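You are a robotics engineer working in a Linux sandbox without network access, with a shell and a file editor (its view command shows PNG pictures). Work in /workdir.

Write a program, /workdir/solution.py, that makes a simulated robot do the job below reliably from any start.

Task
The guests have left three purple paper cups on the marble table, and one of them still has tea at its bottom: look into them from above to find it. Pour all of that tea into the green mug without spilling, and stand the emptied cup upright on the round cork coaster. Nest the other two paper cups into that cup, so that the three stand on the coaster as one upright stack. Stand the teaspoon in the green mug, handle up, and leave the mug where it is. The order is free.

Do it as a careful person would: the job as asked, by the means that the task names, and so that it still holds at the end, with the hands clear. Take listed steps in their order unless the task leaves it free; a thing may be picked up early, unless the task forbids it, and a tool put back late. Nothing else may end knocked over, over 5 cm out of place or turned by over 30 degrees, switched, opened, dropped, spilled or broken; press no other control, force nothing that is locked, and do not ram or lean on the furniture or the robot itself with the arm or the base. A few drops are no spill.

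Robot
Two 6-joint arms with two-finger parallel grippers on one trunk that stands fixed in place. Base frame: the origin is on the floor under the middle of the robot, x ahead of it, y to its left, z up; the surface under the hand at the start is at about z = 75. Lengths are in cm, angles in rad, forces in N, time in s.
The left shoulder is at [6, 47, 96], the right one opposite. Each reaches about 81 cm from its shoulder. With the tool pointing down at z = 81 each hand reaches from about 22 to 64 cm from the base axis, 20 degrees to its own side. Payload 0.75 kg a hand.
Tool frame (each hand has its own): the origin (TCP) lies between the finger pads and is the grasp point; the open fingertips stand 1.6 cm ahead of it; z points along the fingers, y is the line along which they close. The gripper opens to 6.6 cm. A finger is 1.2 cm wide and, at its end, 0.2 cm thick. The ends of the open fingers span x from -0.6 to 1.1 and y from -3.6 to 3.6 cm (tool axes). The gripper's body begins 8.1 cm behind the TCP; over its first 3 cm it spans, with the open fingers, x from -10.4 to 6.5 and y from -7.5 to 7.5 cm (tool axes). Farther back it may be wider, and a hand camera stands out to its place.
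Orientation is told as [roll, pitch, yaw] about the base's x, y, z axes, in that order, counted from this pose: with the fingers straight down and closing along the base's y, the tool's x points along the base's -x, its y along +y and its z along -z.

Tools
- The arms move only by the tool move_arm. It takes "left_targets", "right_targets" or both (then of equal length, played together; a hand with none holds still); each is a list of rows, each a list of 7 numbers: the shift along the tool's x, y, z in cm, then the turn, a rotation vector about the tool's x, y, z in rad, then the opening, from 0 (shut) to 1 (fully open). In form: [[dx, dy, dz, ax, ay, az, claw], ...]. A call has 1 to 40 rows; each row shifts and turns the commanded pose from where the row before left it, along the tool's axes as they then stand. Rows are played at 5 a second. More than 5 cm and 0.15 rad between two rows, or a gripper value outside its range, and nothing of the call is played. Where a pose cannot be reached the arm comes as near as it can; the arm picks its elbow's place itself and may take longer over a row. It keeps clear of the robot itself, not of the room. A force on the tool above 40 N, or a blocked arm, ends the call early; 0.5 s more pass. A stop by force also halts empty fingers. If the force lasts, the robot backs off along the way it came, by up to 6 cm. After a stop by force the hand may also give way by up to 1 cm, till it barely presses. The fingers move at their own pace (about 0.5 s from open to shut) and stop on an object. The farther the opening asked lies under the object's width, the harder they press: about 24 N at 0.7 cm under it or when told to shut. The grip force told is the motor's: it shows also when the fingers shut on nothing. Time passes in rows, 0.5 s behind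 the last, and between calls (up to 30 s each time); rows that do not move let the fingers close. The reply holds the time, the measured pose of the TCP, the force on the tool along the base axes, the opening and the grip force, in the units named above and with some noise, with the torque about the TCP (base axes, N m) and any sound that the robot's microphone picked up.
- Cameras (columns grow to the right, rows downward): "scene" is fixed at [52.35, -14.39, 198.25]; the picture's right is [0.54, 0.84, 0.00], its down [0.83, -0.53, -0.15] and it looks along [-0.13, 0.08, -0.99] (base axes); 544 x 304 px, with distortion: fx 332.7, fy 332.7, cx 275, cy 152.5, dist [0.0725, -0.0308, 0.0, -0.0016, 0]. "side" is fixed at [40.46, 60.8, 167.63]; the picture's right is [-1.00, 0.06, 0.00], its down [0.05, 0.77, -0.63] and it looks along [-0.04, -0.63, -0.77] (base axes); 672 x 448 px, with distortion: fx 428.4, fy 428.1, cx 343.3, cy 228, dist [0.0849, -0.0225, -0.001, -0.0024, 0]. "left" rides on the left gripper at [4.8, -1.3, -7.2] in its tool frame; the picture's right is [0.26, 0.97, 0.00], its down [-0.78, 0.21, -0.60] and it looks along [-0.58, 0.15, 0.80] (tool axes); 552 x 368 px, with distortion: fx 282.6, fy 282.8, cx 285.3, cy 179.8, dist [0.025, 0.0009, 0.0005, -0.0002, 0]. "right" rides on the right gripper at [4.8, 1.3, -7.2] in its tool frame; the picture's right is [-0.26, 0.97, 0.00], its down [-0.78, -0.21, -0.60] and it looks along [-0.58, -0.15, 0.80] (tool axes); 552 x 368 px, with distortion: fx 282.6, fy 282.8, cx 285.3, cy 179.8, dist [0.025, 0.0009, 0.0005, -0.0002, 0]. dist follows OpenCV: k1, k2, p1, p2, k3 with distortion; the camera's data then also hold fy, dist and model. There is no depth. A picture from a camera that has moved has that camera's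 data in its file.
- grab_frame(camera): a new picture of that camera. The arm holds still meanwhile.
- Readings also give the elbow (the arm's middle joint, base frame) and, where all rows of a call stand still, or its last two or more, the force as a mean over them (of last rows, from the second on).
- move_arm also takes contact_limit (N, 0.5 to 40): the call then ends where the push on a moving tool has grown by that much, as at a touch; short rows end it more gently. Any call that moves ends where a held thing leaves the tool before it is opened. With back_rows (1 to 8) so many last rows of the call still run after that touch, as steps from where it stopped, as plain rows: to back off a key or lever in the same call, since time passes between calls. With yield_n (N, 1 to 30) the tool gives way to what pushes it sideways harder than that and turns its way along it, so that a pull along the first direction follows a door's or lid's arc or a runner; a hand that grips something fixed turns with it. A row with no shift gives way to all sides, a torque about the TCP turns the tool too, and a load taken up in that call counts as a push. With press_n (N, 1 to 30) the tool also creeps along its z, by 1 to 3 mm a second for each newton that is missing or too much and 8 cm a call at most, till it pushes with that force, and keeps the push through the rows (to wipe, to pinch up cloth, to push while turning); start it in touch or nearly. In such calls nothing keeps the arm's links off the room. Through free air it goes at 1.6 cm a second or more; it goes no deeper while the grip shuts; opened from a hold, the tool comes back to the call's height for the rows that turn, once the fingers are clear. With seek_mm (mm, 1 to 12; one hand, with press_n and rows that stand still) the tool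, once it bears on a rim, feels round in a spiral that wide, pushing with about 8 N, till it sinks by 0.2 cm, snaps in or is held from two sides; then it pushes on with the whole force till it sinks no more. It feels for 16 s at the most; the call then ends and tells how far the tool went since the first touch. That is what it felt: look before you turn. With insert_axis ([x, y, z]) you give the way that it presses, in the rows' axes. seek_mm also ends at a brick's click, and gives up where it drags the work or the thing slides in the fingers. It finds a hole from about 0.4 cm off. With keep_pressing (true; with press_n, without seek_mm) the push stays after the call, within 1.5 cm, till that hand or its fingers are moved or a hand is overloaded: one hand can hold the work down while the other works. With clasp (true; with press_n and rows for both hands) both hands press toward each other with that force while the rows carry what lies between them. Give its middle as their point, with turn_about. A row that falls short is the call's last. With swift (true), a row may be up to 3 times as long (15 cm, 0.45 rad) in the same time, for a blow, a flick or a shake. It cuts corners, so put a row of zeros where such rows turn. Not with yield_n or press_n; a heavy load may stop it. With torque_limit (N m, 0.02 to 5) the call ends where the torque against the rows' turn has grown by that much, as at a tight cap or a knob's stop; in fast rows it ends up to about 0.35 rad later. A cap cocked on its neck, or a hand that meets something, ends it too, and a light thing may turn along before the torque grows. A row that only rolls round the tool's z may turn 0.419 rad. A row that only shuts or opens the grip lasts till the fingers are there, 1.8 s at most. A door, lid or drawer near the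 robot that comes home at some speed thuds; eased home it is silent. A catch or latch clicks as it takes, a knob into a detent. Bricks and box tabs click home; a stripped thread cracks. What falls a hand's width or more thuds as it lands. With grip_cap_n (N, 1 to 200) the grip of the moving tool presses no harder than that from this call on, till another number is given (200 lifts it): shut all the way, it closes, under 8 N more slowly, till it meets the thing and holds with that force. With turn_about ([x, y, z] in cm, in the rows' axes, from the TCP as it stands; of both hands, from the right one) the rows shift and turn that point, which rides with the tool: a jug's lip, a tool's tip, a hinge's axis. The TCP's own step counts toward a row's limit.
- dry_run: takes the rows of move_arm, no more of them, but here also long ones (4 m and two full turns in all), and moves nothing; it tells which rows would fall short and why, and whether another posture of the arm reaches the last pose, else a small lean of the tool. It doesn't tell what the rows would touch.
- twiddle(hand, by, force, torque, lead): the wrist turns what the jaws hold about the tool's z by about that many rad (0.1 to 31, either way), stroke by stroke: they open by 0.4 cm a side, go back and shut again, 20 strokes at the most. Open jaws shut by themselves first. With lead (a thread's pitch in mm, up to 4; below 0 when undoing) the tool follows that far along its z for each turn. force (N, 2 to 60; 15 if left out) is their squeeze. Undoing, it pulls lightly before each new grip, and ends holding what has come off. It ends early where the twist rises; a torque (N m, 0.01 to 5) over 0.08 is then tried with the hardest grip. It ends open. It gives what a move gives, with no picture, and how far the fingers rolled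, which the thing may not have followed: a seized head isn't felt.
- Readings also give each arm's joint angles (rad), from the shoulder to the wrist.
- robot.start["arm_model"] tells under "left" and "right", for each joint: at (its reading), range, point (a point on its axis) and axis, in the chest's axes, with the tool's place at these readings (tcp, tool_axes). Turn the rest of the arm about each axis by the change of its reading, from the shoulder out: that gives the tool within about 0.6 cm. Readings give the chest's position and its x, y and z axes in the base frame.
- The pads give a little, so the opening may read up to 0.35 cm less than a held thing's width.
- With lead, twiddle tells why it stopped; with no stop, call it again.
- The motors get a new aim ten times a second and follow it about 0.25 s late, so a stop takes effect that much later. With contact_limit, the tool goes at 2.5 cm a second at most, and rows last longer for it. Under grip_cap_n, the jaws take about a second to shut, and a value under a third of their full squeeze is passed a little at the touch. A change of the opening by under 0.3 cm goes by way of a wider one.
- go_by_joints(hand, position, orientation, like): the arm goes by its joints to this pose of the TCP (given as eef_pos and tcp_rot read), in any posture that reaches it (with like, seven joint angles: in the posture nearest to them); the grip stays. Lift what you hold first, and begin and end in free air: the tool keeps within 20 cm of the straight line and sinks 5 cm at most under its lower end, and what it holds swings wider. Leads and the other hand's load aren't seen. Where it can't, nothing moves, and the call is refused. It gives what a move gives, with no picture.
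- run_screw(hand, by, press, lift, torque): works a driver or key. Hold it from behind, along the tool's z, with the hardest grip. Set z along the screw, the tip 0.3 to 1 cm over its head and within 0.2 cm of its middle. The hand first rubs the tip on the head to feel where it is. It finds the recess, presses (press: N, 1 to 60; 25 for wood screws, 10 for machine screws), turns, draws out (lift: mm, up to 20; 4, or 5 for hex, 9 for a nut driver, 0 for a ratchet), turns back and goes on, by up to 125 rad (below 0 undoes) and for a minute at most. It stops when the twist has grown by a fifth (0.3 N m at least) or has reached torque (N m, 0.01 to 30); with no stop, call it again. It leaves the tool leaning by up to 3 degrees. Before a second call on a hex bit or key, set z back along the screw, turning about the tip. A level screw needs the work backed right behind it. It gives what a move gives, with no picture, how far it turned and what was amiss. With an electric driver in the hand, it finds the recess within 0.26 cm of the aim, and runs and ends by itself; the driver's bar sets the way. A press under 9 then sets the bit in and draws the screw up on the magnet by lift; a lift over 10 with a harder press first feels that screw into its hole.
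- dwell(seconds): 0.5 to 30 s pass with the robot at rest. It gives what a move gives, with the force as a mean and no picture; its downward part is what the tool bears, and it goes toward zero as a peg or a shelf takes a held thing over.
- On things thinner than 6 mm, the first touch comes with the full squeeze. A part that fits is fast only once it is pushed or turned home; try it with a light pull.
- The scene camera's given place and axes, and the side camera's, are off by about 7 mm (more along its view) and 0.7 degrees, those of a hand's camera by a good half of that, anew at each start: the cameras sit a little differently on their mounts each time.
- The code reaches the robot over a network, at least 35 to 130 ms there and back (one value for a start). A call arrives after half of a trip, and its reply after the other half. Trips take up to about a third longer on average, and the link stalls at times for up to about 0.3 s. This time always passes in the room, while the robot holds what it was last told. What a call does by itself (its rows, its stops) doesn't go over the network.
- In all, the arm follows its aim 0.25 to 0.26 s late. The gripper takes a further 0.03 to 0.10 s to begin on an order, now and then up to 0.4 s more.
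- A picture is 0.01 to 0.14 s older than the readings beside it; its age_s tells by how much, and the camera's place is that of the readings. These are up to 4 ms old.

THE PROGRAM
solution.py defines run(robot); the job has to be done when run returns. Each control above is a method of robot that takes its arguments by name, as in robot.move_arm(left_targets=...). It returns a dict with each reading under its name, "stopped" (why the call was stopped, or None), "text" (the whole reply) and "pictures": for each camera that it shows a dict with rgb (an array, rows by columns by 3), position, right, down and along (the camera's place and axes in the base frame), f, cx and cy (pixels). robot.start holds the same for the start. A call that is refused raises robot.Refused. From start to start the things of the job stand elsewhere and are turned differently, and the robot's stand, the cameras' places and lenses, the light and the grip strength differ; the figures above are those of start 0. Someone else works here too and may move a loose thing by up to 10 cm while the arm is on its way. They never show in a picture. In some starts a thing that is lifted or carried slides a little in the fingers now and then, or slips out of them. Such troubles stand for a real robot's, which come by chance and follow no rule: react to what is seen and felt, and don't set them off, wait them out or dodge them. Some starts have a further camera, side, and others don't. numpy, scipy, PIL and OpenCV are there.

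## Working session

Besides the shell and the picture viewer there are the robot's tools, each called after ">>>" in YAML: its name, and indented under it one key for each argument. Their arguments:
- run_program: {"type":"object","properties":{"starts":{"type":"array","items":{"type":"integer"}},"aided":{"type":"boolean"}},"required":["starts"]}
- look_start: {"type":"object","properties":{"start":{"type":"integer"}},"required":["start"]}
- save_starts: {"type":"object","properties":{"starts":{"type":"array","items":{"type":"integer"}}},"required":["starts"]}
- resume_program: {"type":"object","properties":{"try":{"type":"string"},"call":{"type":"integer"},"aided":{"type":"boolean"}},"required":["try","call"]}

Start 0 reads:
time: 0.0
left_eef_pos: [27.53, 9.13, 111.83]
left_tcp_rot: [0.011, 0.009, -0.002]
left_ft_force: [-0.7, 0.2, -0.6]
left_torque: [-0.05, 0.0, 0.03]
left_opening: 6.6
left_gripper_force: 0.2
left_joint angles: [1.052, 0.33, 0.0, 0.925, 0.003, 1.902, 1.051]
left_elbow: [13.61, 33.71, 122.49]
right_eef_pos: [26.3, -12.2, 109.16]
right_tcp_rot: [-0.009, 0.006, 0.002]
right_ft_force: [0.0, -0.2, -1.1]
right_torque: [0.04, 0.08, 0.0]
right_opening: 6.6
right_gripper_force: 0.1
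right_joint angles: [1.042, 0.166, 0.0, 1.253, 0.002, 1.731, 1.038]
right_elbow: [11.49, -37.7, 124.6]
chest position: [0.01, 0.0, 95.99]
chest axes: [[1.0, -0.0002, 0.0], [0.0002, 1.0, 0.0], [0.0, 0.0, 1.0]]
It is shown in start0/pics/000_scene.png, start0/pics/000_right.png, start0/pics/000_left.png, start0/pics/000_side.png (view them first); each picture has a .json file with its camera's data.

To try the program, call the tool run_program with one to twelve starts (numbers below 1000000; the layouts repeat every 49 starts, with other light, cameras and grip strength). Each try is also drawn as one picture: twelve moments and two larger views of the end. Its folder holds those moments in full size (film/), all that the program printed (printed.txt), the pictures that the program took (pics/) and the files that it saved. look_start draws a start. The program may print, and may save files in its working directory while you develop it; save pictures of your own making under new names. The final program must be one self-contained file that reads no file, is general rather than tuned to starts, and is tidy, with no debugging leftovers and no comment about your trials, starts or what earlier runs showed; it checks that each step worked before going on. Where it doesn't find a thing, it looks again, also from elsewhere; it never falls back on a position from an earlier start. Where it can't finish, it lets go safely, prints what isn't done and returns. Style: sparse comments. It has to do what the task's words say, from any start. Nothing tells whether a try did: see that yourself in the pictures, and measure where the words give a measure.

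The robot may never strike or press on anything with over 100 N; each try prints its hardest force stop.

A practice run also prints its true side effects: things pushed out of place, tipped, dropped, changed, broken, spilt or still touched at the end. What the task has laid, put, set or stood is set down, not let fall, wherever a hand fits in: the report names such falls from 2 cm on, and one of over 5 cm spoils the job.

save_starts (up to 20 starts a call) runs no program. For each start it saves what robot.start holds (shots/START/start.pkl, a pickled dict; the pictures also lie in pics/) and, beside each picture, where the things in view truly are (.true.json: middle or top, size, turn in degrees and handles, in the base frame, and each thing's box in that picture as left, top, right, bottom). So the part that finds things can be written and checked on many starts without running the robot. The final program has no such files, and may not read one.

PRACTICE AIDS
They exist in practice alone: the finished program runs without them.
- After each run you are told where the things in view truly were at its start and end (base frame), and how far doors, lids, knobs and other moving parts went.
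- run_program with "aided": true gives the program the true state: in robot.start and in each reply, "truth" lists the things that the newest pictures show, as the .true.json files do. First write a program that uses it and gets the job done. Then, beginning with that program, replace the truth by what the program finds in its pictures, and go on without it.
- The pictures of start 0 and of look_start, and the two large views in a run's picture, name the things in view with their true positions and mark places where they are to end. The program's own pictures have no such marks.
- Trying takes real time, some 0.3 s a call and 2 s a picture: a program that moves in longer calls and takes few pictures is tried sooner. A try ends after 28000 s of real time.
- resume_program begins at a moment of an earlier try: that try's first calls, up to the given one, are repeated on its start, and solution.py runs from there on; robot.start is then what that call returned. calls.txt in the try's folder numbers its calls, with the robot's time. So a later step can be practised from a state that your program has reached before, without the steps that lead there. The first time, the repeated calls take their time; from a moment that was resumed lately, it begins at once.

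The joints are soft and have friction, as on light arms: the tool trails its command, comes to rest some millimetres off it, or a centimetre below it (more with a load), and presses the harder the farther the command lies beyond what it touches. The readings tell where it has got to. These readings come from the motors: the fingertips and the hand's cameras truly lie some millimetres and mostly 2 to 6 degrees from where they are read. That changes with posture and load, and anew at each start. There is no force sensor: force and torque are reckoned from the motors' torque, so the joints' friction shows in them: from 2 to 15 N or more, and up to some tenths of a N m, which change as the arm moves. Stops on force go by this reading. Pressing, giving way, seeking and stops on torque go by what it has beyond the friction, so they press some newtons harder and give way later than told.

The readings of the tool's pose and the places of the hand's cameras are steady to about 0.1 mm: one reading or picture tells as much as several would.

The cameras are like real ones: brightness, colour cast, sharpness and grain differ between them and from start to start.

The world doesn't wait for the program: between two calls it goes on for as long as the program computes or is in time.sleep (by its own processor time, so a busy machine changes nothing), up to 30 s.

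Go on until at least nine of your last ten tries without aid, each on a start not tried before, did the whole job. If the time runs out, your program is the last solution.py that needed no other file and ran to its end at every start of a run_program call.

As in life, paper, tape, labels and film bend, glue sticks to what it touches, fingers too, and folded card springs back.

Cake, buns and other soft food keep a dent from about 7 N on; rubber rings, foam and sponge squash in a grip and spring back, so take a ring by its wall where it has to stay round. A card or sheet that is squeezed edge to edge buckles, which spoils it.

```bash
cd /workdir; ls -laR . | head -50; cat start0/pics/*.json; nproc; free -g; python3 -c "import cv2, numpy, scipy; print(cv2.__version__, numpy.__version__, scipy.__version__)"
```

```text
.:
total 16
drwxr-xr-x  4 agent agent 4096 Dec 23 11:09 .
drwxr-xr-x 22 root  root  4096 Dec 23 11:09 ..
drwxr-xr-x  2 agent agent 4096 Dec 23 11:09 pics
drwxr-xr-x  3 agent agent 4096 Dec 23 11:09 start0

./pics:
total 8
drwxr-xr-x 2 agent agent 4096 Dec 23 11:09 .
drwxr-xr-x 4 agent agent 4096 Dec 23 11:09 ..

./start0:
total 12
drwxr-xr-x 3 agent agent 4096 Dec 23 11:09 .
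drwxr-xr-x 4 agent agent 4096 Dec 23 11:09 ..
drwxr-xr-x 2 agent agent 4096 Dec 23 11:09 pics

./start0/pics:
total 1236
drwxr-xr-x 2 agent agent   4096 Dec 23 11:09 .
drwxr-xr-x 3 agent agent   4096 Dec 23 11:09 ..
-rw-r--r-- 1 agent agent    270 Jan  1  1970 000_left.json
-rw-r--r-- 1 agent agent 278444 Jan  1  1970 000_left.png
-rw-r--r-- 1 agent agent    275 Jan  1  1970 000_right.json
-rw-r--r-- 1 agent agent 241439 Jan  1  1970 000_right.png
-rw-r--r-- 1 agent agent    271 Jan  1  1970 000_scene.json
-rw-r--r-- 1 agent agent 234508 Jan  1  1970 000_scene.png
-rw-r--r-- 1 agent agent    273 Jan  1  1970 000_side.json
-rw-r--r-- 1 agent agent 480344 Jan  1  1970 000_side.png
{"position": [22.77, 7.71, 119.12], "right": [-0.2537, 0.9672, 0.0129], "down": [0.78, 0.1966, 0.5941], "along": [0.5721, 0.1609, -0.8044], "f": 282.6, "cx": 285.3, "cy": 179.8, "fy": 282.8, "dist": [0.025, 0.0009, 0.0005, -0.0002, 0], "model": "radial", "age_s": 0.016}{"position": [21.53, -10.81, 116.42], "right": [0.254, 0.9672, -0.0078], "down": [0.7782, -0.1995, 0.5955], "along": [0.5744, -0.1573, -0.8034], "f": 282.6, "cx": 285.3, "cy": 179.8, "fy": 282.8, "dist": [0.025, 0.0009, 0.0005, -0.0002, 0], "model": "radial", "age_s": 0.018}{"position": [52.35, -14.39, 198.25], "right": [0.5364, 0.844, 0.0], "down": [0.8344, -0.5302, -0.1506], "along": [-0.1271, 0.0808, -0.9886], "f": 332.7, "cx": 275.0, "cy": 152.5, "fy": 332.7, "dist": [0.0725, -0.0308, 0.0, -0.0016, 0], "model": "radial", "age_s": 0.076}{"position": [40.46, 60.8, 167.63], "right": [-0.9983, 0.0584, 0.0], "down": [0.0452, 0.7721, -0.6339], "along": [-0.037, -0.6328, -0.7734], "f": 428.4, "cx": 343.3, "cy": 228.0, "fy": 428.1, "dist": [0.0849, -0.0225, -0.001, -0.0024, 0], "model": "radial", "age_s": 0.045}2
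               total        used        free      shared  buff/cache   available
Mem:               3           0           3           0           0           3
Swap:              0           0           0
4.12.0 2.3.5 1.16.1
```

View /workdir/start0/pics/000_scene.png

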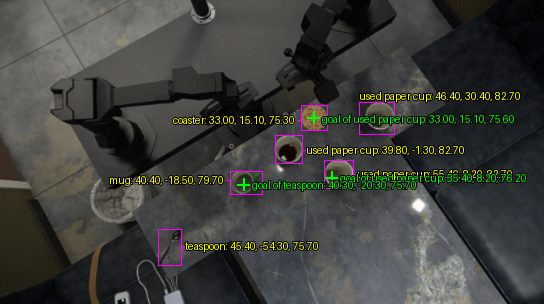

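View /workdir/start0/pics/000_right.png

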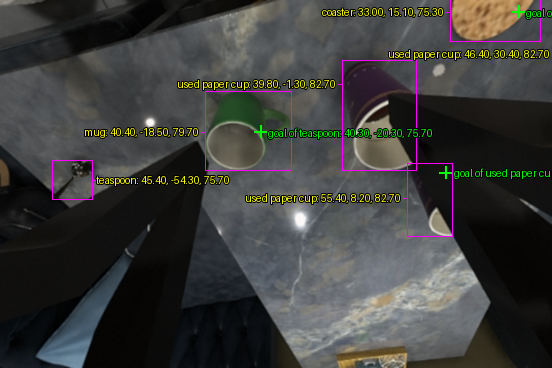

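View /workdir/start0/pics/000_left.png

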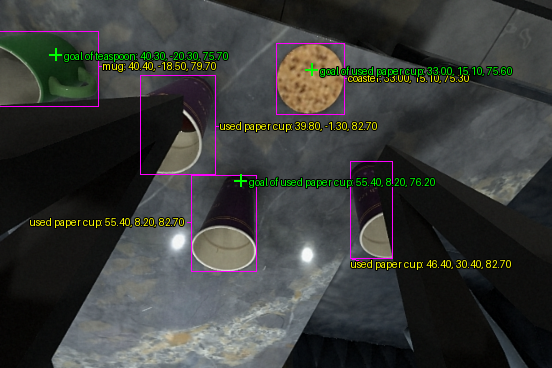

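View /workdir/start0/pics/000_side.png

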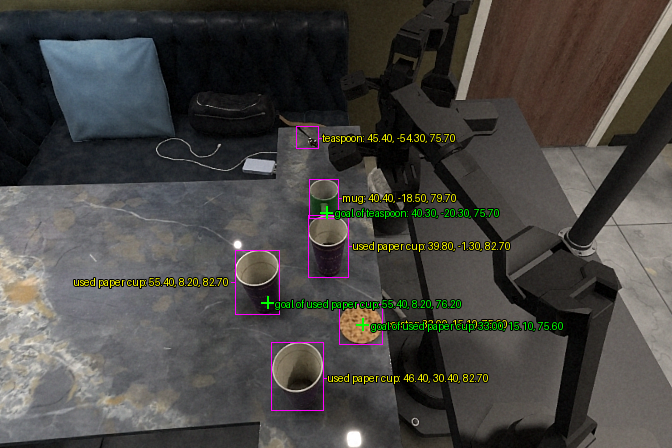

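>>> save_starts:
  starts: [0,1,2,3,4,5,6,7,8,9,10,11,12,13,14,15,16,17,18,19]

```text
shots/0: start.pkl, pics/000_scene.true.json, pics/000_right.true.json, pics/000_left.true.json, pics/000_side.true.json
shots/1: start.pkl, pics/000_scene.true.json, pics/000_right.true.json, pics/000_left.true.json, pics/000_side.true.json
shots/2: start.pkl, pics/000_scene.true.json, pics/000_right.true.json, pics/000_left.true.json, pics/000_side.true.json
shots/3: start.pkl, pics/000_scene.true.json, pics/000_right.true.json, pics/000_left.true.json, pics/000_side.true.json
shots/4: start.pkl, pics/000_scene.true.json, pics/000_right.true.json, pics/000_left.true.json, pics/000_side.true.json
shots/5: start.pkl, pics/000_scene.true.json, pics/000_right.true.json, pics/000_left.true.json, pics/000_side.true.json
shots/6: start.pkl, pics/000_scene.true.json, pics/000_right.true.json, pics/000_left.true.json, pics/000_side.true.json
shots/7: start.pkl, pics/000_scene.true.json, pics/000_right.true.json, pics/000_left.true.json, pics/000_side.true.json
shots/8: start.pkl, pics/000_scene.true.json, pics/000_right.true.json, pics/000_left.true.json, pics/000_side.true.json
shots/9: start.pkl, pics/000_scene.true.json, pics/000_right.true.json, pics/000_left.true.json, pics/000_side.true.json
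shots/10: start.pkl, pics/000_scene.true.json, pics/000_right.true.json, pics/000_left.true.json, pics/000_side.true.json
shots/11: start.pkl, pics/000_scene.true.json, pics/000_right.true.json, pics/000_left.true.json, pics/000_side.true.json
shots/12: start.pkl, pics/000_scene.true.json, pics/000_right.true.json, pics/000_left.true.json, pics/000_side.true.json
shots/13: start.pkl, pics/000_scene.true.json, pics/000_right.true.json, pics/000_left.true.json, pics/000_side.true.json
shots/14: start.pkl, pics/000_scene.true.json, pics/000_right.true.json, pics/000_left.true.json, pics/000_side.true.json
shots/15: start.pkl, pics/000_scene.true.json, pics/000_right.true.json, pics/000_left.true.json, pics/000_side.true.json
shots/16: start.pkl, pics/000_scene.true.json, pics/000_right.true.json, pics/000_left.true.json, pics/000_side.true.json
shots/17: start.pkl, pics/000_scene.true.json, pics/000_right.true.json, pics/000_left.true.json, pics/000_side.true.json
shots/18: start.pkl, pics/000_scene.true.json, pics/000_right.true.json, pics/000_left.true.json, pics/000_side.true.json
shots/19: start.pkl, pics/000_scene.true.json, pics/000_right.true.json, pics/000_left.true.json, pics/000_side.true.json
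```

```bash
cd /workdir; ls -R shots | head -40; cat shots/0/pics/*scene*.true.json
```

```text
shots:
0
1
10
11
12
13
14
15
16
17
18
19
2
3
4
5
6
7
8
9

shots/0:
pics
start.pkl

shots/0/pics:
000_left.json
000_left.png
000_left.true.json
000_right.json
000_right.png
000_right.true.json
000_scene.json
000_scene.png
000_scene.true.json
000_side.json
000_side.png
000_side.true.json

{"time_s": 0.0, "things": [{"name": "used paper cup", "centre": [39.8, -1.3, 82.7], "size": [9.3, 9.3, 15.5], "yaw": -71.0, "tilt": 0, "foot_top_z": [75.0, 90.5], "box": [275, 135, 302, 163]}, {"name": "mug", "centre": [40.4, -18.5, 79.7], "size": [11.6, 7.8, 9.5], "yaw": 87.0, "tilt": 0, "foot_top_z": [75.0, 84.5], "handles": [[40.7, -13.2, 80.5]], "box": [230, 171, 262, 194]}, {"name": "coaster", "top": [33.0, 15.1, 75.6], "size": [8.0, 8.0], "yaw": -134.0}, {"name": "used paper cup", "centre": [55.4, 8.2, 82.7], "size": [9.3, 9.3, 15.5], "yaw": 87.0, "tilt": 0, "foot_top_z": [75.0, 90.5], "box": [324, 160, 353, 188]}, {"name": "used paper cup", "centre": [46.4, 30.4, 82.7], "size": [9.3, 9.3, 15.5], "yaw": 56.0, "tilt": 0, "foot_top_z": [75.0, 90.5], "box": [359, 102, 394, 134]}, {"name": "cup far", "top": [55.4, 8.2, 75.9], "size": [4.1, 4.1], "yaw": 87.0}, {"name": "teaspoon", "centre": [45.4, -54.3, 75.7], "size": [14.0, 2.9, 1.4], "yaw": 117.0, "tilt": 0, "foot_top_z": [75.0, 76.4], "handles": [[46.3, -56.0, 75.7]], "box": [158, 229, 181, 265]}, {"name": "mug green", "top": [40.3, -20.3, 75.7], "size": [5.1, 5.1], "yaw": 87.0}, {"name": "coaster", "centre": [33.0, 15.1, 75.3], "size": [10.0, 10.0, 0.6], "yaw": -134.0, "tilt": 0, "foot_top_z": [75.0, 75.6], "box": [301, 105, 327, 130]}]}
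```

```bash
cd /workdir; cat > /tmp/a.py <<'E'
import pickle, json, glob, numpy as np
s=pickle.load(open('shots/0/start.pkl','rb'))
for k,v in s.items():
    if k=='pictures':
        for c,p in v.items(): print(c,{a:(b if a!='rgb' else b.shape) for a,b in p.items()})
    else: print(k,':',v)
for i in range(20):
    s=pickle.load(open(f'shots/{i}/start.pkl','rb'))
    seen={}
    for f in glob.glob(f'shots/{i}/pics/*.true.json'):
        for t in json.load(open(f))['things']:
            if 'centre' in t: seen[(t['name'],tuple(t['centre']))]=t
    print('---',i, s['left_eef_pos'], s['right_eef_pos'], s['chest position'], {c:(p['position'],p['rgb'].shape[:2],p['f']) for c,p in s['pictures'].items() if c in('scene','side')})
    for k,t in sorted(seen.items()): print('   ',t['name'],t['centre'],t['size'],t['yaw'],t['foot_top_z'],t.get('handles'))
E
python3 /tmp/a.py
```

```text
stopped : None
text : time: 0.0
left_eef_pos: [27.53, 9.13, 111.83]
left_tcp_rot: [0.011, 0.009, -0.002]
left_ft_force: [-0.7, 0.2, -0.6]
left_torque: [-0.05, 0.0, 0.03]
left_opening: 6.6
left_gripper_force: 0.2
left_joint angles: [1.052, 0.33, 0.0, 0.925, 0.003, 1.902, 1.051]
left_elbow: [13.61, 33.71, 122.49]
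right_eef_pos: [26.3, -12.2, 109.16]
right_tcp_rot: [-0.009, 0.006, 0.002]
right_ft_force: [0.0, -0.2, -1.1]
right_torque: [0.04, 0.08, 0.0]
right_opening: 6.6
right_gripper_force: 0.1
right_joint angles: [1.042, 0.166, 0.0, 1.253, 0.002, 1.731, 1.038]
right_elbow: [11.49, -37.7, 124.6]
chest position: [0.01, 0.0, 95.99]
chest axes: [[1.0, -0.0002, 0.0], [0.0002, 1.0, 0.0], [0.0, 0.0, 1.0]]
time : 0.0
left_eef_pos : [27.53, 9.13, 111.83]
left_tcp_rot : [0.011, 0.009, -0.002]
left_ft_force : [-0.7, 0.2, -0.6]
left_torque : [-0.05, 0.0, 0.03]
left_opening : 6.6
left_gripper_force : 0.2
left_joint angles : [1.052, 0.33, 0.0, 0.925, 0.003, 1.902, 1.051]
left_elbow : [13.61, 33.71, 122.49]
right_eef_pos : [26.3, -12.2, 109.16]
right_tcp_rot : [-0.009, 0.006, 0.002]
right_ft_force : [0.0, -0.2, -1.1]
right_torque : [0.04, 0.08, 0.0]
right_opening : 6.6
right_gripper_force : 0.1
right_joint angles : [1.042, 0.166, 0.0, 1.253, 0.002, 1.731, 1.038]
right_elbow : [11.49, -37.7, 124.6]
chest position : [0.01, 0.0, 95.99]
chest axes : [[1.0, -0.0002, 0.0], [0.0002, 1.0, 0.0], [0.0, 0.0, 1.0]]
scene {'position': array([ 52.35, -14.39, 198.25]), 'right': array([0.5364, 0.844 , 0.    ]), 'down': array([ 0.8344, -0.5302, -0.1506]), 'along': array([-0.1271,  0.0808, -0.9886]), 'f': 332.7, 'cx': 275.0, 'cy': 152.5, 'fy': 332.7, 'dist': array([ 0.0725, -0.0308,  0.    , -0.0016,  0.    ]), 'model': 'radial', 'age_s': 0.076, 'rgb': (304, 544, 3)}
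right {'position': array([ 21.53, -10.81, 116.42]), 'right': array([ 0.254 ,  0.9672, -0.0078]), 'down': array([ 0.7782, -0.1995,  0.5955]), 'along': array([ 0.5744, -0.1573, -0.8034]), 'f': 282.6, 'cx': 285.3, 'cy': 179.8, 'fy': 282.8, 'dist': array([ 0.025 ,  0.0009,  0.0005, -0.0002,  0.    ]), 'model': 'radial', 'age_s': 0.018, 'rgb': (368, 552, 3)}
left {'position': array([ 22.77,   7.71, 119.12]), 'right': array([-0.2537,  0.9672,  0.0129]), 'down': array([0.78  , 0.1966, 0.5941]), 'along': array([ 0.5721,  0.1609, -0.8044]), 'f': 282.6, 'cx': 285.3, 'cy': 179.8, 'fy': 282.8, 'dist': array([ 0.025 ,  0.0009,  0.0005, -0.0002,  0.    ]), 'model': 'radial', 'age_s': 0.016, 'rgb': (368, 552, 3)}
side {'position': array([ 40.46,  60.8 , 167.63]), 'right': array([-0.9983,  0.0584,  0.    ]), 'down': array([ 0.0452,  0.7721, -0.6339]), 'along': array([-0.037 , -0.6328, -0.7734]), 'f': 428.4, 'cx': 343.3, 'cy': 228.0, 'fy': 428.1, 'dist': array([ 0.0849, -0.0225, -0.001 , -0.0024,  0.    ]), 'model': 'radial', 'age_s': 0.045, 'rgb': (448, 672, 3)}
arm_model : {'left': {'at': [1.05261, 0.32917, 0.0, 0.92485, 0.00262, 1.90171, 1.05104], 'range': [[-3.05433, 3.05433], [-1.81514, 1.22173], [0.0, 0.0], [0.03491, 3.10669], [-3.05433, 3.05433], [-1.8326, 2.19911], [-3.05433, 3.05433]], 'point': [[6.0, 47.0, -4.81], [6.0, 47.0, 0.0], [6.0, 47.0, 0.0], [13.59, 33.68, 26.47], [23.01, 17.17, 32.7], [27.71, 8.92, 35.81], [27.62, 9.03, 25.34]], 'axis': [[0.0, 0.0, -1.0], [0.8687, 0.4953, 0.0], [0.0, 0.0, 0.0], [0.8687, 0.4953, 0.0], [-0.4706, 0.8255, -0.3115], [0.8691, 0.4946, -0.0025], [0.0092, -0.011, 0.9999]], 'slides': [False, False, False, False, False, False, False], 'tcp': [27.54, 9.14, 15.84], 'tool_axes': [[-1.0, 0.0017, 0.0084], [0.0018, 0.9999, 0.011], [-0.0084, 0.011, -0.9999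]]}, 'right': {'at': [1.04126, 0.16598, 0.0, 1.25367, 0.00157, 1.73206, 1.03812], 'range': [[-3.05433, 3.05433], [-1.81514, 1.22173], [0.0, 0.0], [0.03491, 3.10669], [-3.05433, 3.05433], [-1.8326, 2.19911], [-3.05433, 3.05433]], 'point': [[6.0, -47.0, -4.81], [6.0, -47.0, 0.0], [6.0, -47.0, 0.0], [11.47, -37.65, 28.6], [21.46, -20.59, 31.62], [26.45, -12.06, 33.12], [26.38, -12.14, 22.65]], 'axis': [[0.0, 0.0, 1.0], [-0.8631, 0.5051, 0.0], [0.0, 0.0, 0.0], [-0.8631, 0.5051, 0.0], [0.4993, 0.8533, 0.1505], [-0.8632, 0.5049, 0.0015], [-0.0064, -0.008, -0.9999]], 'slides': [False, False, False, False, False, False, False], 'tcp': [26.33, -12.22, 13.15], 'tool_axes': [[-1.0, -0.0027, 0.0057], [-0.0027, 1.0, -0.008], [-0.0056, -0.008, -1.0]]}}
--- 0 [27.53, 9.13, 111.83] [26.3, -12.2, 109.16] [0.01, 0.0, 95.99] {'scene': (array([ 52.35, -14.39, 198.25]), (304, 544), 332.7), 'side': (array([ 40.46,  60.8 , 167.63]), (448, 672), 428.4)}
    coaster [33.0, 15.1, 75.3] [10.0, 10.0, 0.6] -134.0 [75.0, 75.6] None
    mug [40.4, -18.5, 79.7] [11.6, 7.8, 9.5] 87.0 [75.0, 84.5] [[40.7, -13.2, 80.5]]
    teaspoon [45.4, -54.3, 75.7] [14.0, 2.9, 1.4] 117.0 [75.0, 76.4] [[46.3, -56.0, 75.7]]
    used paper cup [39.8, -1.3, 82.7] [9.3, 9.3, 15.5] -71.0 [75.0, 90.5] None
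    used paper cup [46.4, 30.4, 82.7] [9.3, 9.3, 15.5] 56.0 [75.0, 90.5] None
    used paper cup [55.4, 8.2, 82.7] [9.3, 9.3, 15.5] 87.0 [75.0, 90.5] None
--- 1 [29.18, 30.08, 114.21] [30.04, -47.02, 115.85] [-0.01, -0.0, 96.01] {'scene': (array([ 52.08, -11.52, 197.86]), (304, 544), 304.7), 'side': (array([ 70.13,  51.48, 179.04]), (448, 672), 418.9)}
    coaster [33.2, 43.0, 75.3] [10.0, 10.0, 0.6] 83.0 [75.0, 75.6] None
    mug [43.9, -2.6, 79.7] [11.6, 7.8, 9.5] -53.0 [75.0, 84.5] [[47.1, -6.9, 80.5]]
    teaspoon [39.9, -43.9, 75.7] [14.0, 2.9, 1.4] 145.0 [75.0, 76.4] [[41.5, -45.0, 75.7]]
    used paper cup [38.3, 18.8, 82.7] [9.3, 9.3, 15.5] -175.0 [75.0, 90.5] None
    used paper cup [46.4, 35.6, 82.7] [9.3, 9.3, 15.5] 70.0 [75.0, 90.5] None
    used paper cup [61.3, 26.9, 82.7] [9.3, 9.3, 15.5] 66.0 [75.0, 90.5] None
--- 2 [30.47, 28.72, 117.63] [30.08, -46.99, 115.8] [0.0, -0.01, 96.0] {'scene': (array([ 63.61,   3.84, 196.53]), (304, 544), 378.3), 'side': (array([ 68.12,  67.41, 167.18]), (448, 672), 457.6)}
    coaster [34.1, 30.7, 75.3] [10.0, 10.0, 0.6] 99.0 [75.0, 75.6] None
    mug [36.0, 1.5, 79.7] [11.6, 7.8, 9.5] -47.0 [75.0, 84.5] [[39.7, -2.4, 80.5]]
    teaspoon [29.8, -45.3, 75.7] [14.0, 2.9, 1.4] -100.0 [75.0, 76.4] [[30.1, -43.4, 75.7]]
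    used paper cup [31.3, 15.8, 82.7] [9.3, 9.3, 15.5] -20.0 [75.0, 90.5] None
    used paper cup [42.2, 45.7, 82.7] [9.3, 9.3, 15.5] 126.0 [75.0, 90.5] None
    used paper cup [55.1, 31.1, 82.7] [9.3, 9.3, 15.5] -1.0 [75.0, 90.5] None
--- 3 [30.4, 28.74, 115.09] [30.02, -47.04, 115.86] [0.0, 0.0, 96.01] {'scene': (array([ 26.54,  22.83, 199.01]), (304, 544), 303.7), 'side': (array([ 75.79,  86.96, 201.89]), (448, 672), 598.6)}
    coaster [44.6, 36.7, 75.3] [10.0, 10.0, 0.6] -110.0 [75.0, 75.6] None
    mug [35.6, 1.6, 79.7] [11.6, 7.8, 9.5] 169.0 [75.0, 84.5] [[30.4, 2.7, 80.5]]
    teaspoon [39.4, -40.9, 75.7] [14.0, 2.9, 1.4] -45.0 [75.0, 76.4] [[38.0, -39.5, 75.7]]
    used paper cup [32.7, 16.2, 82.7] [9.3, 9.3, 15.5] -97.0 [75.0, 90.5] None
    used paper cup [40.4, 50.9, 82.7] [9.3, 9.3, 15.5] 69.0 [75.0, 90.5] None
    used paper cup [59.7, 28.1, 82.7] [9.3, 9.3, 15.5] 101.0 [75.0, 90.5] None
--- 4 [30.33, 33.08, 114.35] [30.07, -47.05, 115.84] [-0.0, 0.01, 96.0] {'scene': (array([ 49.91,   5.39, 197.39]), (304, 544), 398.4), 'side': (array([ 34.1 ,  83.77, 157.26]), (448, 672), 416.2)}
    coaster [32.2, 33.4, 75.3] [10.0, 10.0, 0.6] -30.0 [75.0, 75.6] None
    mug [36.6, -3.2, 79.7] [11.6, 7.8, 9.5] -58.0 [75.0, 84.5] [[39.4, -7.7, 80.5]]
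    teaspoon [40.3, -32.6, 75.7] [14.0, 2.9, 1.4] 121.0 [75.0, 76.4] [[41.3, -34.3, 75.7]]
    used paper cup [37.0, 17.7, 82.7] [9.3, 9.3, 15.5] 59.0 [75.0, 90.5] None
    used paper cup [38.7, 48.6, 82.7] [9.3, 9.3, 15.5] -48.0 [75.0, 90.5] None
    used paper cup [58.3, 25.0, 82.7] [9.3, 9.3, 15.5] 144.0 [75.0, 90.5] None
--- 5 [28.22, 21.49, 113.18] [28.45, -5.89, 108.98] [0.01, 0.02, 96.02] {'scene': (array([ 18.29,   3.28, 199.16]), (304, 544), 287.7), 'side': (array([ 65.1 ,  46.94, 181.18]), (448, 672), 435.3)}
    coaster [28.4, 25.0, 75.3] [10.0, 10.0, 0.6] 25.0 [75.0, 75.6] None
    mug [25.3, -11.6, 79.7] [11.6, 7.8, 9.5] -85.0 [75.0, 84.5] [[25.7, -16.9, 80.5]]
    teaspoon [44.8, -47.5, 75.7] [14.0, 2.9, 1.4] -74.0 [75.0, 76.4] [[44.3, -45.6, 75.7]]
    used paper cup [36.1, 7.9, 82.7] [9.3, 9.3, 15.5] 20.0 [75.0, 90.5] None
    used paper cup [41.3, 40.2, 82.7] [9.3, 9.3, 15.5] 104.0 [75.0, 90.5] None
    used paper cup [61.7, 21.6, 82.7] [9.3, 9.3, 15.5] 37.0 [75.0, 90.5] None
--- 6 [31.21, 27.9, 113.35] [30.05, -47.05, 115.81] [0.01, 0.0, 95.98] {'scene': (array([ 77.57,  12.19, 189.25]), (304, 544), 332.6), 'side': (array([ 42.13,  73.88, 164.44]), (448, 672), 402.1)}
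    coaster [33.3, 36.2, 75.3] [10.0, 10.0, 0.6] -77.0 [75.0, 75.6] None
    mug [44.1, -11.1, 79.7] [11.6, 7.8, 9.5] -64.0 [75.0, 84.5] [[46.4, -15.9, 80.5]]
    teaspoon [41.2, -39.9, 75.7] [14.0, 2.9, 1.4] 179.0 [75.0, 76.4] [[43.1, -39.9, 75.7]]
    used paper cup [39.9, 9.8, 82.7] [9.3, 9.3, 15.5] -39.0 [75.0, 90.5] None
    used paper cup [45.5, 45.8, 82.7] [9.3, 9.3, 15.5] -179.0 [75.0, 90.5] None
    used paper cup [63.3, 29.0, 82.7] [9.3, 9.3, 15.5] 94.0 [75.0, 90.5] None
--- 7 [26.58, 11.66, 109.16] [26.28, -12.36, 109.14] [-0.01, -0.01, 96.0] {'scene': (array([ 71.5 ,  -5.17, 189.38]), (304, 544), 343.2), 'side': (array([ 61.82,  68.55, 200.76]), (448, 672), 582.8)}
    coaster [30.4, 15.8, 75.3] [10.0, 10.0, 0.6] 31.0 [75.0, 75.6] None
    mug [29.2, -25.9, 79.7] [11.6, 7.8, 9.5] -139.0 [75.0, 84.5] [[25.2, -29.4, 80.5]]
    teaspoon [35.3, -54.6, 75.7] [14.0, 2.9, 1.4] -48.0 [75.0, 76.4] [[34.0, -53.2, 75.7]]
    used paper cup [40.9, -5.0, 82.7] [9.3, 9.3, 15.5] 65.0 [75.0, 90.5] None
    used paper cup [49.4, 30.0, 82.7] [9.3, 9.3, 15.5] 5.0 [75.0, 90.5] None
    used paper cup [54.0, 11.2, 82.7] [9.3, 9.3, 15.5] 115.0 [75.0, 90.5] None
--- 8 [38.67, 39.63, 113.07] [28.84, -3.42, 108.95] [-0.0, -0.02, 95.99] {'scene': (array([ 65.27,  10.36, 202.36]), (304, 544), 398.4), 'side': (array([ 89.76,  63.81, 174.51]), (448, 672), 507.0)}
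    coaster [51.6, 39.3, 75.3] [10.0, 10.0, 0.6] -97.0 [75.0, 75.6] None
    mug [49.6, -4.1, 79.7] [11.6, 7.8, 9.5] -81.0 [75.0, 84.5] [[50.4, -9.4, 80.5]]
    teaspoon [55.1, -42.2, 75.7] [14.0, 2.9, 1.4] -52.0 [75.0, 76.4] [[53.9, -40.7, 75.7]]
    used paper cup [42.3, 22.5, 82.7] [9.3, 9.3, 15.5] -69.0 [75.0, 90.5] None
    used paper cup [54.7, 52.8, 82.7] [9.3, 9.3, 15.5] 125.0 [75.0, 90.5] None
    used paper cup [66.3, 28.1, 82.7] [9.3, 9.3, 15.5] 149.0 [75.0, 90.5] None
--- 9 [33.72, 24.8, 109.16] [28.8, -3.64, 108.94] [-0.01, -0.03, 95.98] {'scene': (array([ 41.54,  -4.03, 195.74]), (304, 544), 266.7), 'side': (array([ 77.63,  66.14, 169.76]), (448, 672), 427.9)}
    coaster [41.5, 26.9, 75.3] [10.0, 10.0, 0.6] 53.0 [75.0, 75.6] None
    mug [47.8, -15.7, 79.7] [11.6, 7.8, 9.5] -33.0 [75.0, 84.5] [[52.3, -18.6, 80.5]]
    teaspoon [40.8, -33.5, 75.7] [14.0, 2.9, 1.4] -85.0 [75.0, 76.4] [[40.6, -31.6, 75.7]]
    used paper cup [46.4, 11.2, 82.7] [9.3, 9.3, 15.5] 134.0 [75.0, 90.5] None
    used paper cup [51.0, 48.1, 82.7] [9.3, 9.3, 15.5] 167.0 [75.0, 90.5] None
    used paper cup [66.4, 23.6, 82.7] [9.3, 9.3, 15.5] -57.0 [75.0, 90.5] None
--- 10 [30.04, 18.8, 113.57] [28.56, -5.28, 109.0] [0.01, 0.02, 96.01] {'scene': (array([ 65.47,   3.01, 195.92]), (304, 544), 336.7), 'side': (array([ 76.05,  84.08, 196.27]), (448, 672), 579.4)}
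    coaster [45.8, 20.7, 75.3] [10.0, 10.0, 0.6] -173.0 [75.0, 75.6] None
    mug [38.5, -19.3, 79.7] [11.6, 7.8, 9.5] -22.0 [75.0, 84.5] [[43.4, -21.3, 80.5]]
    teaspoon [43.0, -46.1, 75.7] [14.0, 2.9, 1.4] 128.0 [75.0, 76.4] [[44.2, -47.6, 75.7]]
    used paper cup [44.8, 2.2, 82.7] [9.3, 9.3, 15.5] -62.0 [75.0, 90.5] None
    used paper cup [47.4, 41.3, 82.7] [9.3, 9.3, 15.5] 17.0 [75.0, 90.5] None
    used paper cup [63.6, 22.2, 82.7] [9.3, 9.3, 15.5] -85.0 [75.0, 90.5] None
--- 11 [28.22, 30.95, 116.92] [30.03, -47.0, 115.8] [0.01, -0.01, 96.0] {'scene': (array([ 25.88,  -3.51, 197.69]), (304, 544), 270.4), 'side': (array([ 65.64,  71.48, 162.15]), (448, 672), 445.6)}
    coaster [34.8, 31.7, 75.3] [10.0, 10.0, 0.6] 104.0 [75.0, 75.6] None
    mug [45.2, -3.4, 79.7] [11.6, 7.8, 9.5] -128.0 [75.0, 84.5] [[41.9, -7.7, 80.5]]
    teaspoon [28.0, -39.1, 75.7] [14.0, 2.9, 1.4] -71.0 [75.0, 76.4] [[27.4, -37.3, 75.7]]
    used paper cup [29.9, 14.0, 82.7] [9.3, 9.3, 15.5] 148.0 [75.0, 90.5] None
    used paper cup [43.6, 46.6, 82.7] [9.3, 9.3, 15.5] 118.0 [75.0, 90.5] None
    used paper cup [51.8, 26.8, 82.7] [9.3, 9.3, 15.5] 46.0 [75.0, 90.5] None
--- 12 [24.89, 33.65, 120.72] [30.04, -47.03, 115.87] [-0.0, 0.01, 96.01] {'scene': (array([ 71.85,  28.8 , 200.73]), (304, 544), 386.5), 'side': (array([ 46.69, 107.12, 202.39]), (448, 672), 462.8)}
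    mug [50.1, 8.8, 79.7] [11.6, 7.8, 9.5] 61.0 [75.0, 84.5] [[52.6, 13.5, 80.5]]
    teaspoon [47.5, -43.8, 75.7] [14.0, 2.9, 1.4] -4.0 [75.0, 76.4] [[45.6, -43.7, 75.7]]
    used paper cup [42.0, 22.8, 82.7] [9.3, 9.3, 15.5] -87.0 [75.0, 90.5] None
    used paper cup [48.0, 61.0, 82.7] [9.3, 9.3, 15.5] -30.0 [75.0, 90.5] None
    used paper cup [63.5, 38.8, 82.7] [9.3, 9.3, 15.5] 28.0 [75.0, 90.5] None
--- 13 [33.92, 24.53, 109.2] [28.06, -7.31, 109.06] [-0.02, 0.0, 95.99] {'scene': (array([ 61.8 ,  32.22, 191.87]), (304, 544), 398.4), 'side': (array([103.97, -27.93, 175.58]), (448, 672), 598.6)}
    coaster [45.4, 21.6, 75.3] [10.0, 10.0, 0.6] -2.0 [75.0, 75.6] None
    mug [48.8, -7.9, 79.7] [11.6, 7.8, 9.5] 35.0 [75.0, 84.5] [[53.1, -4.7, 80.5]]
    teaspoon [44.9, -46.1, 75.7] [14.0, 2.9, 1.4] -79.0 [75.0, 76.4] [[44.5, -44.2, 75.7]]
    used paper cup [43.4, 7.5, 82.7] [9.3, 9.3, 15.5] 30.0 [75.0, 90.5] None
    used paper cup [48.4, 41.9, 82.7] [9.3, 9.3, 15.5] 126.0 [75.0, 90.5] None
    used paper cup [63.9, 18.2, 82.7] [9.3, 9.3, 15.5] -7.0 [75.0, 90.5] None
--- 14 [30.27, 18.4, 109.17] [28.4, -6.11, 109.0] [-0.0, -0.0, 96.02] {'scene': (array([ 55.68,  -8.31, 191.32]), (304, 544), 336.5), 'side': (array([ 72.92,  43.71, 165.01]), (448, 672), 401.2)}
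    coaster [25.7, 22.8, 75.3] [10.0, 10.0, 0.6] -1.0 [75.0, 75.6] None
    mug [26.8, -14.1, 79.7] [11.6, 7.8, 9.5] 23.0 [75.0, 84.5] [[31.8, -11.9, 80.5]]
    teaspoon [30.9, -49.1, 75.7] [14.0, 2.9, 1.4] -86.0 [75.0, 76.4] [[30.7, -47.2, 75.7]]
    used paper cup [31.0, 4.4, 82.7] [9.3, 9.3, 15.5] 121.0 [75.0, 90.5] None
    used paper cup [41.2, 29.9, 82.7] [9.3, 9.3, 15.5] -1.0 [75.0, 90.5] None
    used paper cup [54.4, 22.3, 82.7] [9.3, 9.3, 15.5] -74.0 [75.0, 90.5] None
--- 15 [33.34, 37.65, 109.22] [30.02, -47.04, 115.86] [-0.02, -0.0, 96.01] {'scene': (array([ 60.95,   2.75, 197.62]), (304, 544), 333.7), 'side': (array([ 42.09,  65.79, 181.17]), (448, 672), 317.3)}
    coaster [40.8, 38.4, 75.3] [10.0, 10.0, 0.6] -86.0 [75.0, 75.6] None
    mug [31.8, -9.5, 79.7] [11.6, 7.8, 9.5] 58.0 [75.0, 84.5] [[34.7, -4.9, 80.5]]
    teaspoon [39.6, -31.6, 75.7] [14.0, 2.9, 1.4] -69.0 [75.0, 76.4] [[38.9, -29.8, 75.7]]
    used paper cup [40.4, 13.9, 82.7] [9.3, 9.3, 15.5] -146.0 [75.0, 90.5] None
    used paper cup [42.7, 54.0, 82.7] [9.3, 9.3, 15.5] -122.0 [75.0, 90.5] None
    used paper cup [61.8, 28.6, 82.7] [9.3, 9.3, 15.5] -22.0 [75.0, 90.5] None
--- 16 [33.59, 36.85, 113.1] [30.04, -46.97, 115.82] [-0.02, 0.0, 96.01] {'scene': (array([ 55.55,   8.9 , 199.05]), (304, 544), 273.7), 'side': (array([ 91.83,  73.27, 202.5 ]), (448, 672), 547.0)}
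    coaster [32.5, 34.3, 75.3] [10.0, 10.0, 0.6] 18.0 [75.0, 75.6] None
    mug [41.8, 5.9, 79.7] [11.6, 7.8, 9.5] -115.0 [75.0, 84.5] [[39.5, 1.0, 80.5]]
    teaspoon [49.1, -47.2, 75.7] [14.0, 2.9, 1.4] -28.0 [75.0, 76.4] [[47.4, -46.3, 75.7]]
    used paper cup [40.3, 20.1, 82.7] [9.3, 9.3, 15.5] 87.0 [75.0, 90.5] None
    used paper cup [49.7, 42.4, 82.7] [9.3, 9.3, 15.5] 153.0 [75.0, 90.5] None
    used paper cup [67.1, 28.7, 82.7] [9.3, 9.3, 15.5] -65.0 [75.0, 90.5] None
--- 17 [39.05, 44.43, 112.98] [30.04, -47.01, 115.85] [-0.0, 0.0, 95.99] {'scene': (array([ 41.42,  -1.21, 200.74]), (304, 544), 294.0), 'side': (array([ 89.09,  67.73, 164.83]), (448, 672), 454.5)}
    coaster [33.7, 37.2, 75.3] [10.0, 10.0, 0.6] 158.0 [75.0, 75.6] None
    mug [39.2, -5.0, 79.7] [11.6, 7.8, 9.5] 27.0 [75.0, 84.5] [[43.9, -2.5, 80.5]]
    teaspoon [41.4, -40.4, 75.7] [14.0, 2.9, 1.4] 176.0 [75.0, 76.4] [[43.3, -40.5, 75.7]]
    used paper cup [37.9, 20.6, 82.7] [9.3, 9.3, 15.5] 35.0 [75.0, 90.5] None
    used paper cup [45.2, 56.2, 82.7] [9.3, 9.3, 15.5] -179.0 [75.0, 90.5] None
    used paper cup [60.2, 34.2, 82.7] [9.3, 9.3, 15.5] 22.0 [75.0, 90.5] None
--- 18 [38.13, 37.49, 109.24] [28.55, -5.39, 109.05] [0.01, 0.0, 96.0] {'scene': (array([ 40.33,  -9.1 , 196.4 ]), (304, 544), 313.0), 'side': (array([ 82.01,  47.51, 169.  ]), (448, 672), 506.8)}
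    coaster [29.0, 25.5, 75.3] [10.0, 10.0, 0.6] -90.0 [75.0, 75.6] None
    mug [36.5, -12.6, 79.7] [11.6, 7.8, 9.5] 127.0 [75.0, 84.5] [[33.2, -8.3, 80.5]]
    teaspoon [29.6, -43.2, 75.7] [14.0, 2.9, 1.4] -57.0 [75.0, 76.4] [[28.5, -41.6, 75.7]]
    used paper cup [32.6, 12.2, 82.7] [9.3, 9.3, 15.5] 159.0 [75.0, 90.5] None
    used paper cup [37.8, 38.9, 82.7] [9.3, 9.3, 15.5] 140.0 [75.0, 90.5] None
    used paper cup [56.3, 23.9, 82.7] [9.3, 9.3, 15.5] 52.0 [75.0, 90.5] None
--- 19 [34.81, 23.17, 109.21] [28.66, -4.3, 109.01] [-0.01, -0.01, 96.01] {'scene': (array([ 80.74,   3.98, 194.47]), (304, 544), 398.4), 'side': (array([ 83.97,  82.31, 199.08]), (448, 672), 594.5)}
    coaster [39.1, 32.5, 75.3] [10.0, 10.0, 0.6] -144.0 [75.0, 75.6] None
    mug [42.2, -18.1, 79.7] [11.6, 7.8, 9.5] 101.0 [75.0, 84.5] [[41.1, -12.8, 80.5]]
    teaspoon [51.2, -52.7, 75.7] [14.0, 2.9, 1.4] -177.0 [75.0, 76.4] [[53.1, -52.6, 75.7]]
    used paper cup [50.2, 3.1, 82.7] [9.3, 9.3, 15.5] -148.0 [75.0, 90.5] None
    used paper cup [55.6, 42.2, 82.7] [9.3, 9.3, 15.5] -18.0 [75.0, 90.5] None
    used paper cup [59.9, 26.3, 82.7] [9.3, 9.3, 15.5] -161.0 [75.0, 90.5] None
```

```bash
cd /workdir; mkdir -p v; cat > mont.py <<'E'
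import sys, cv2, numpy as np
def mont(files, out, cols=3, scale=1.0, label=True):
    ims=[cv2.imread(f) if isinstance(f,str) else f for f in files]
    h=max(i.shape[0] for i in ims); w=max(i.shape[1] for i in ims)
    rows=(len(ims)+cols-1)//cols
    M=np.zeros((rows*h,cols*w,3),np.uint8)
    for k,i in enumerate(ims):
        i=i.copy()
        if label and isinstance(files[k],str): cv2.putText(i,files[k][-34:],(3,12),0,0.4,(0,255,255),1)
        M[k//cols*h:k//cols*h+i.shape[0],k%cols*w:k%cols*w+i.shape[1]]=i
    if scale!=1: M=cv2.resize(M,None,fx=scale,fy=scale,interpolation=cv2.INTER_AREA if scale<1 else cv2.INTER_CUBIC)
    cv2.imwrite(out,M)
if __name__=='__main__':
    mont(sys.argv[4:],sys.argv[1],int(sys.argv[2]),float(sys.argv[3]))
E
python3 mont.py v/a.png 3 1 $(for i in 0 1 2 3 4 5 6 7 8 9 10 12; do echo shots/$i/pics/000_scene.png; done)
python3 mont.py v/b.png 3 1 $(for i in 1 2 3 4 6 12; do echo shots/$i/pics/000_left.png shots/$i/pics/000_right.png; done)
python3 mont.py v/c.png 1 2.2 shots/14/pics/000_side.png
```

```text
(no output)
```

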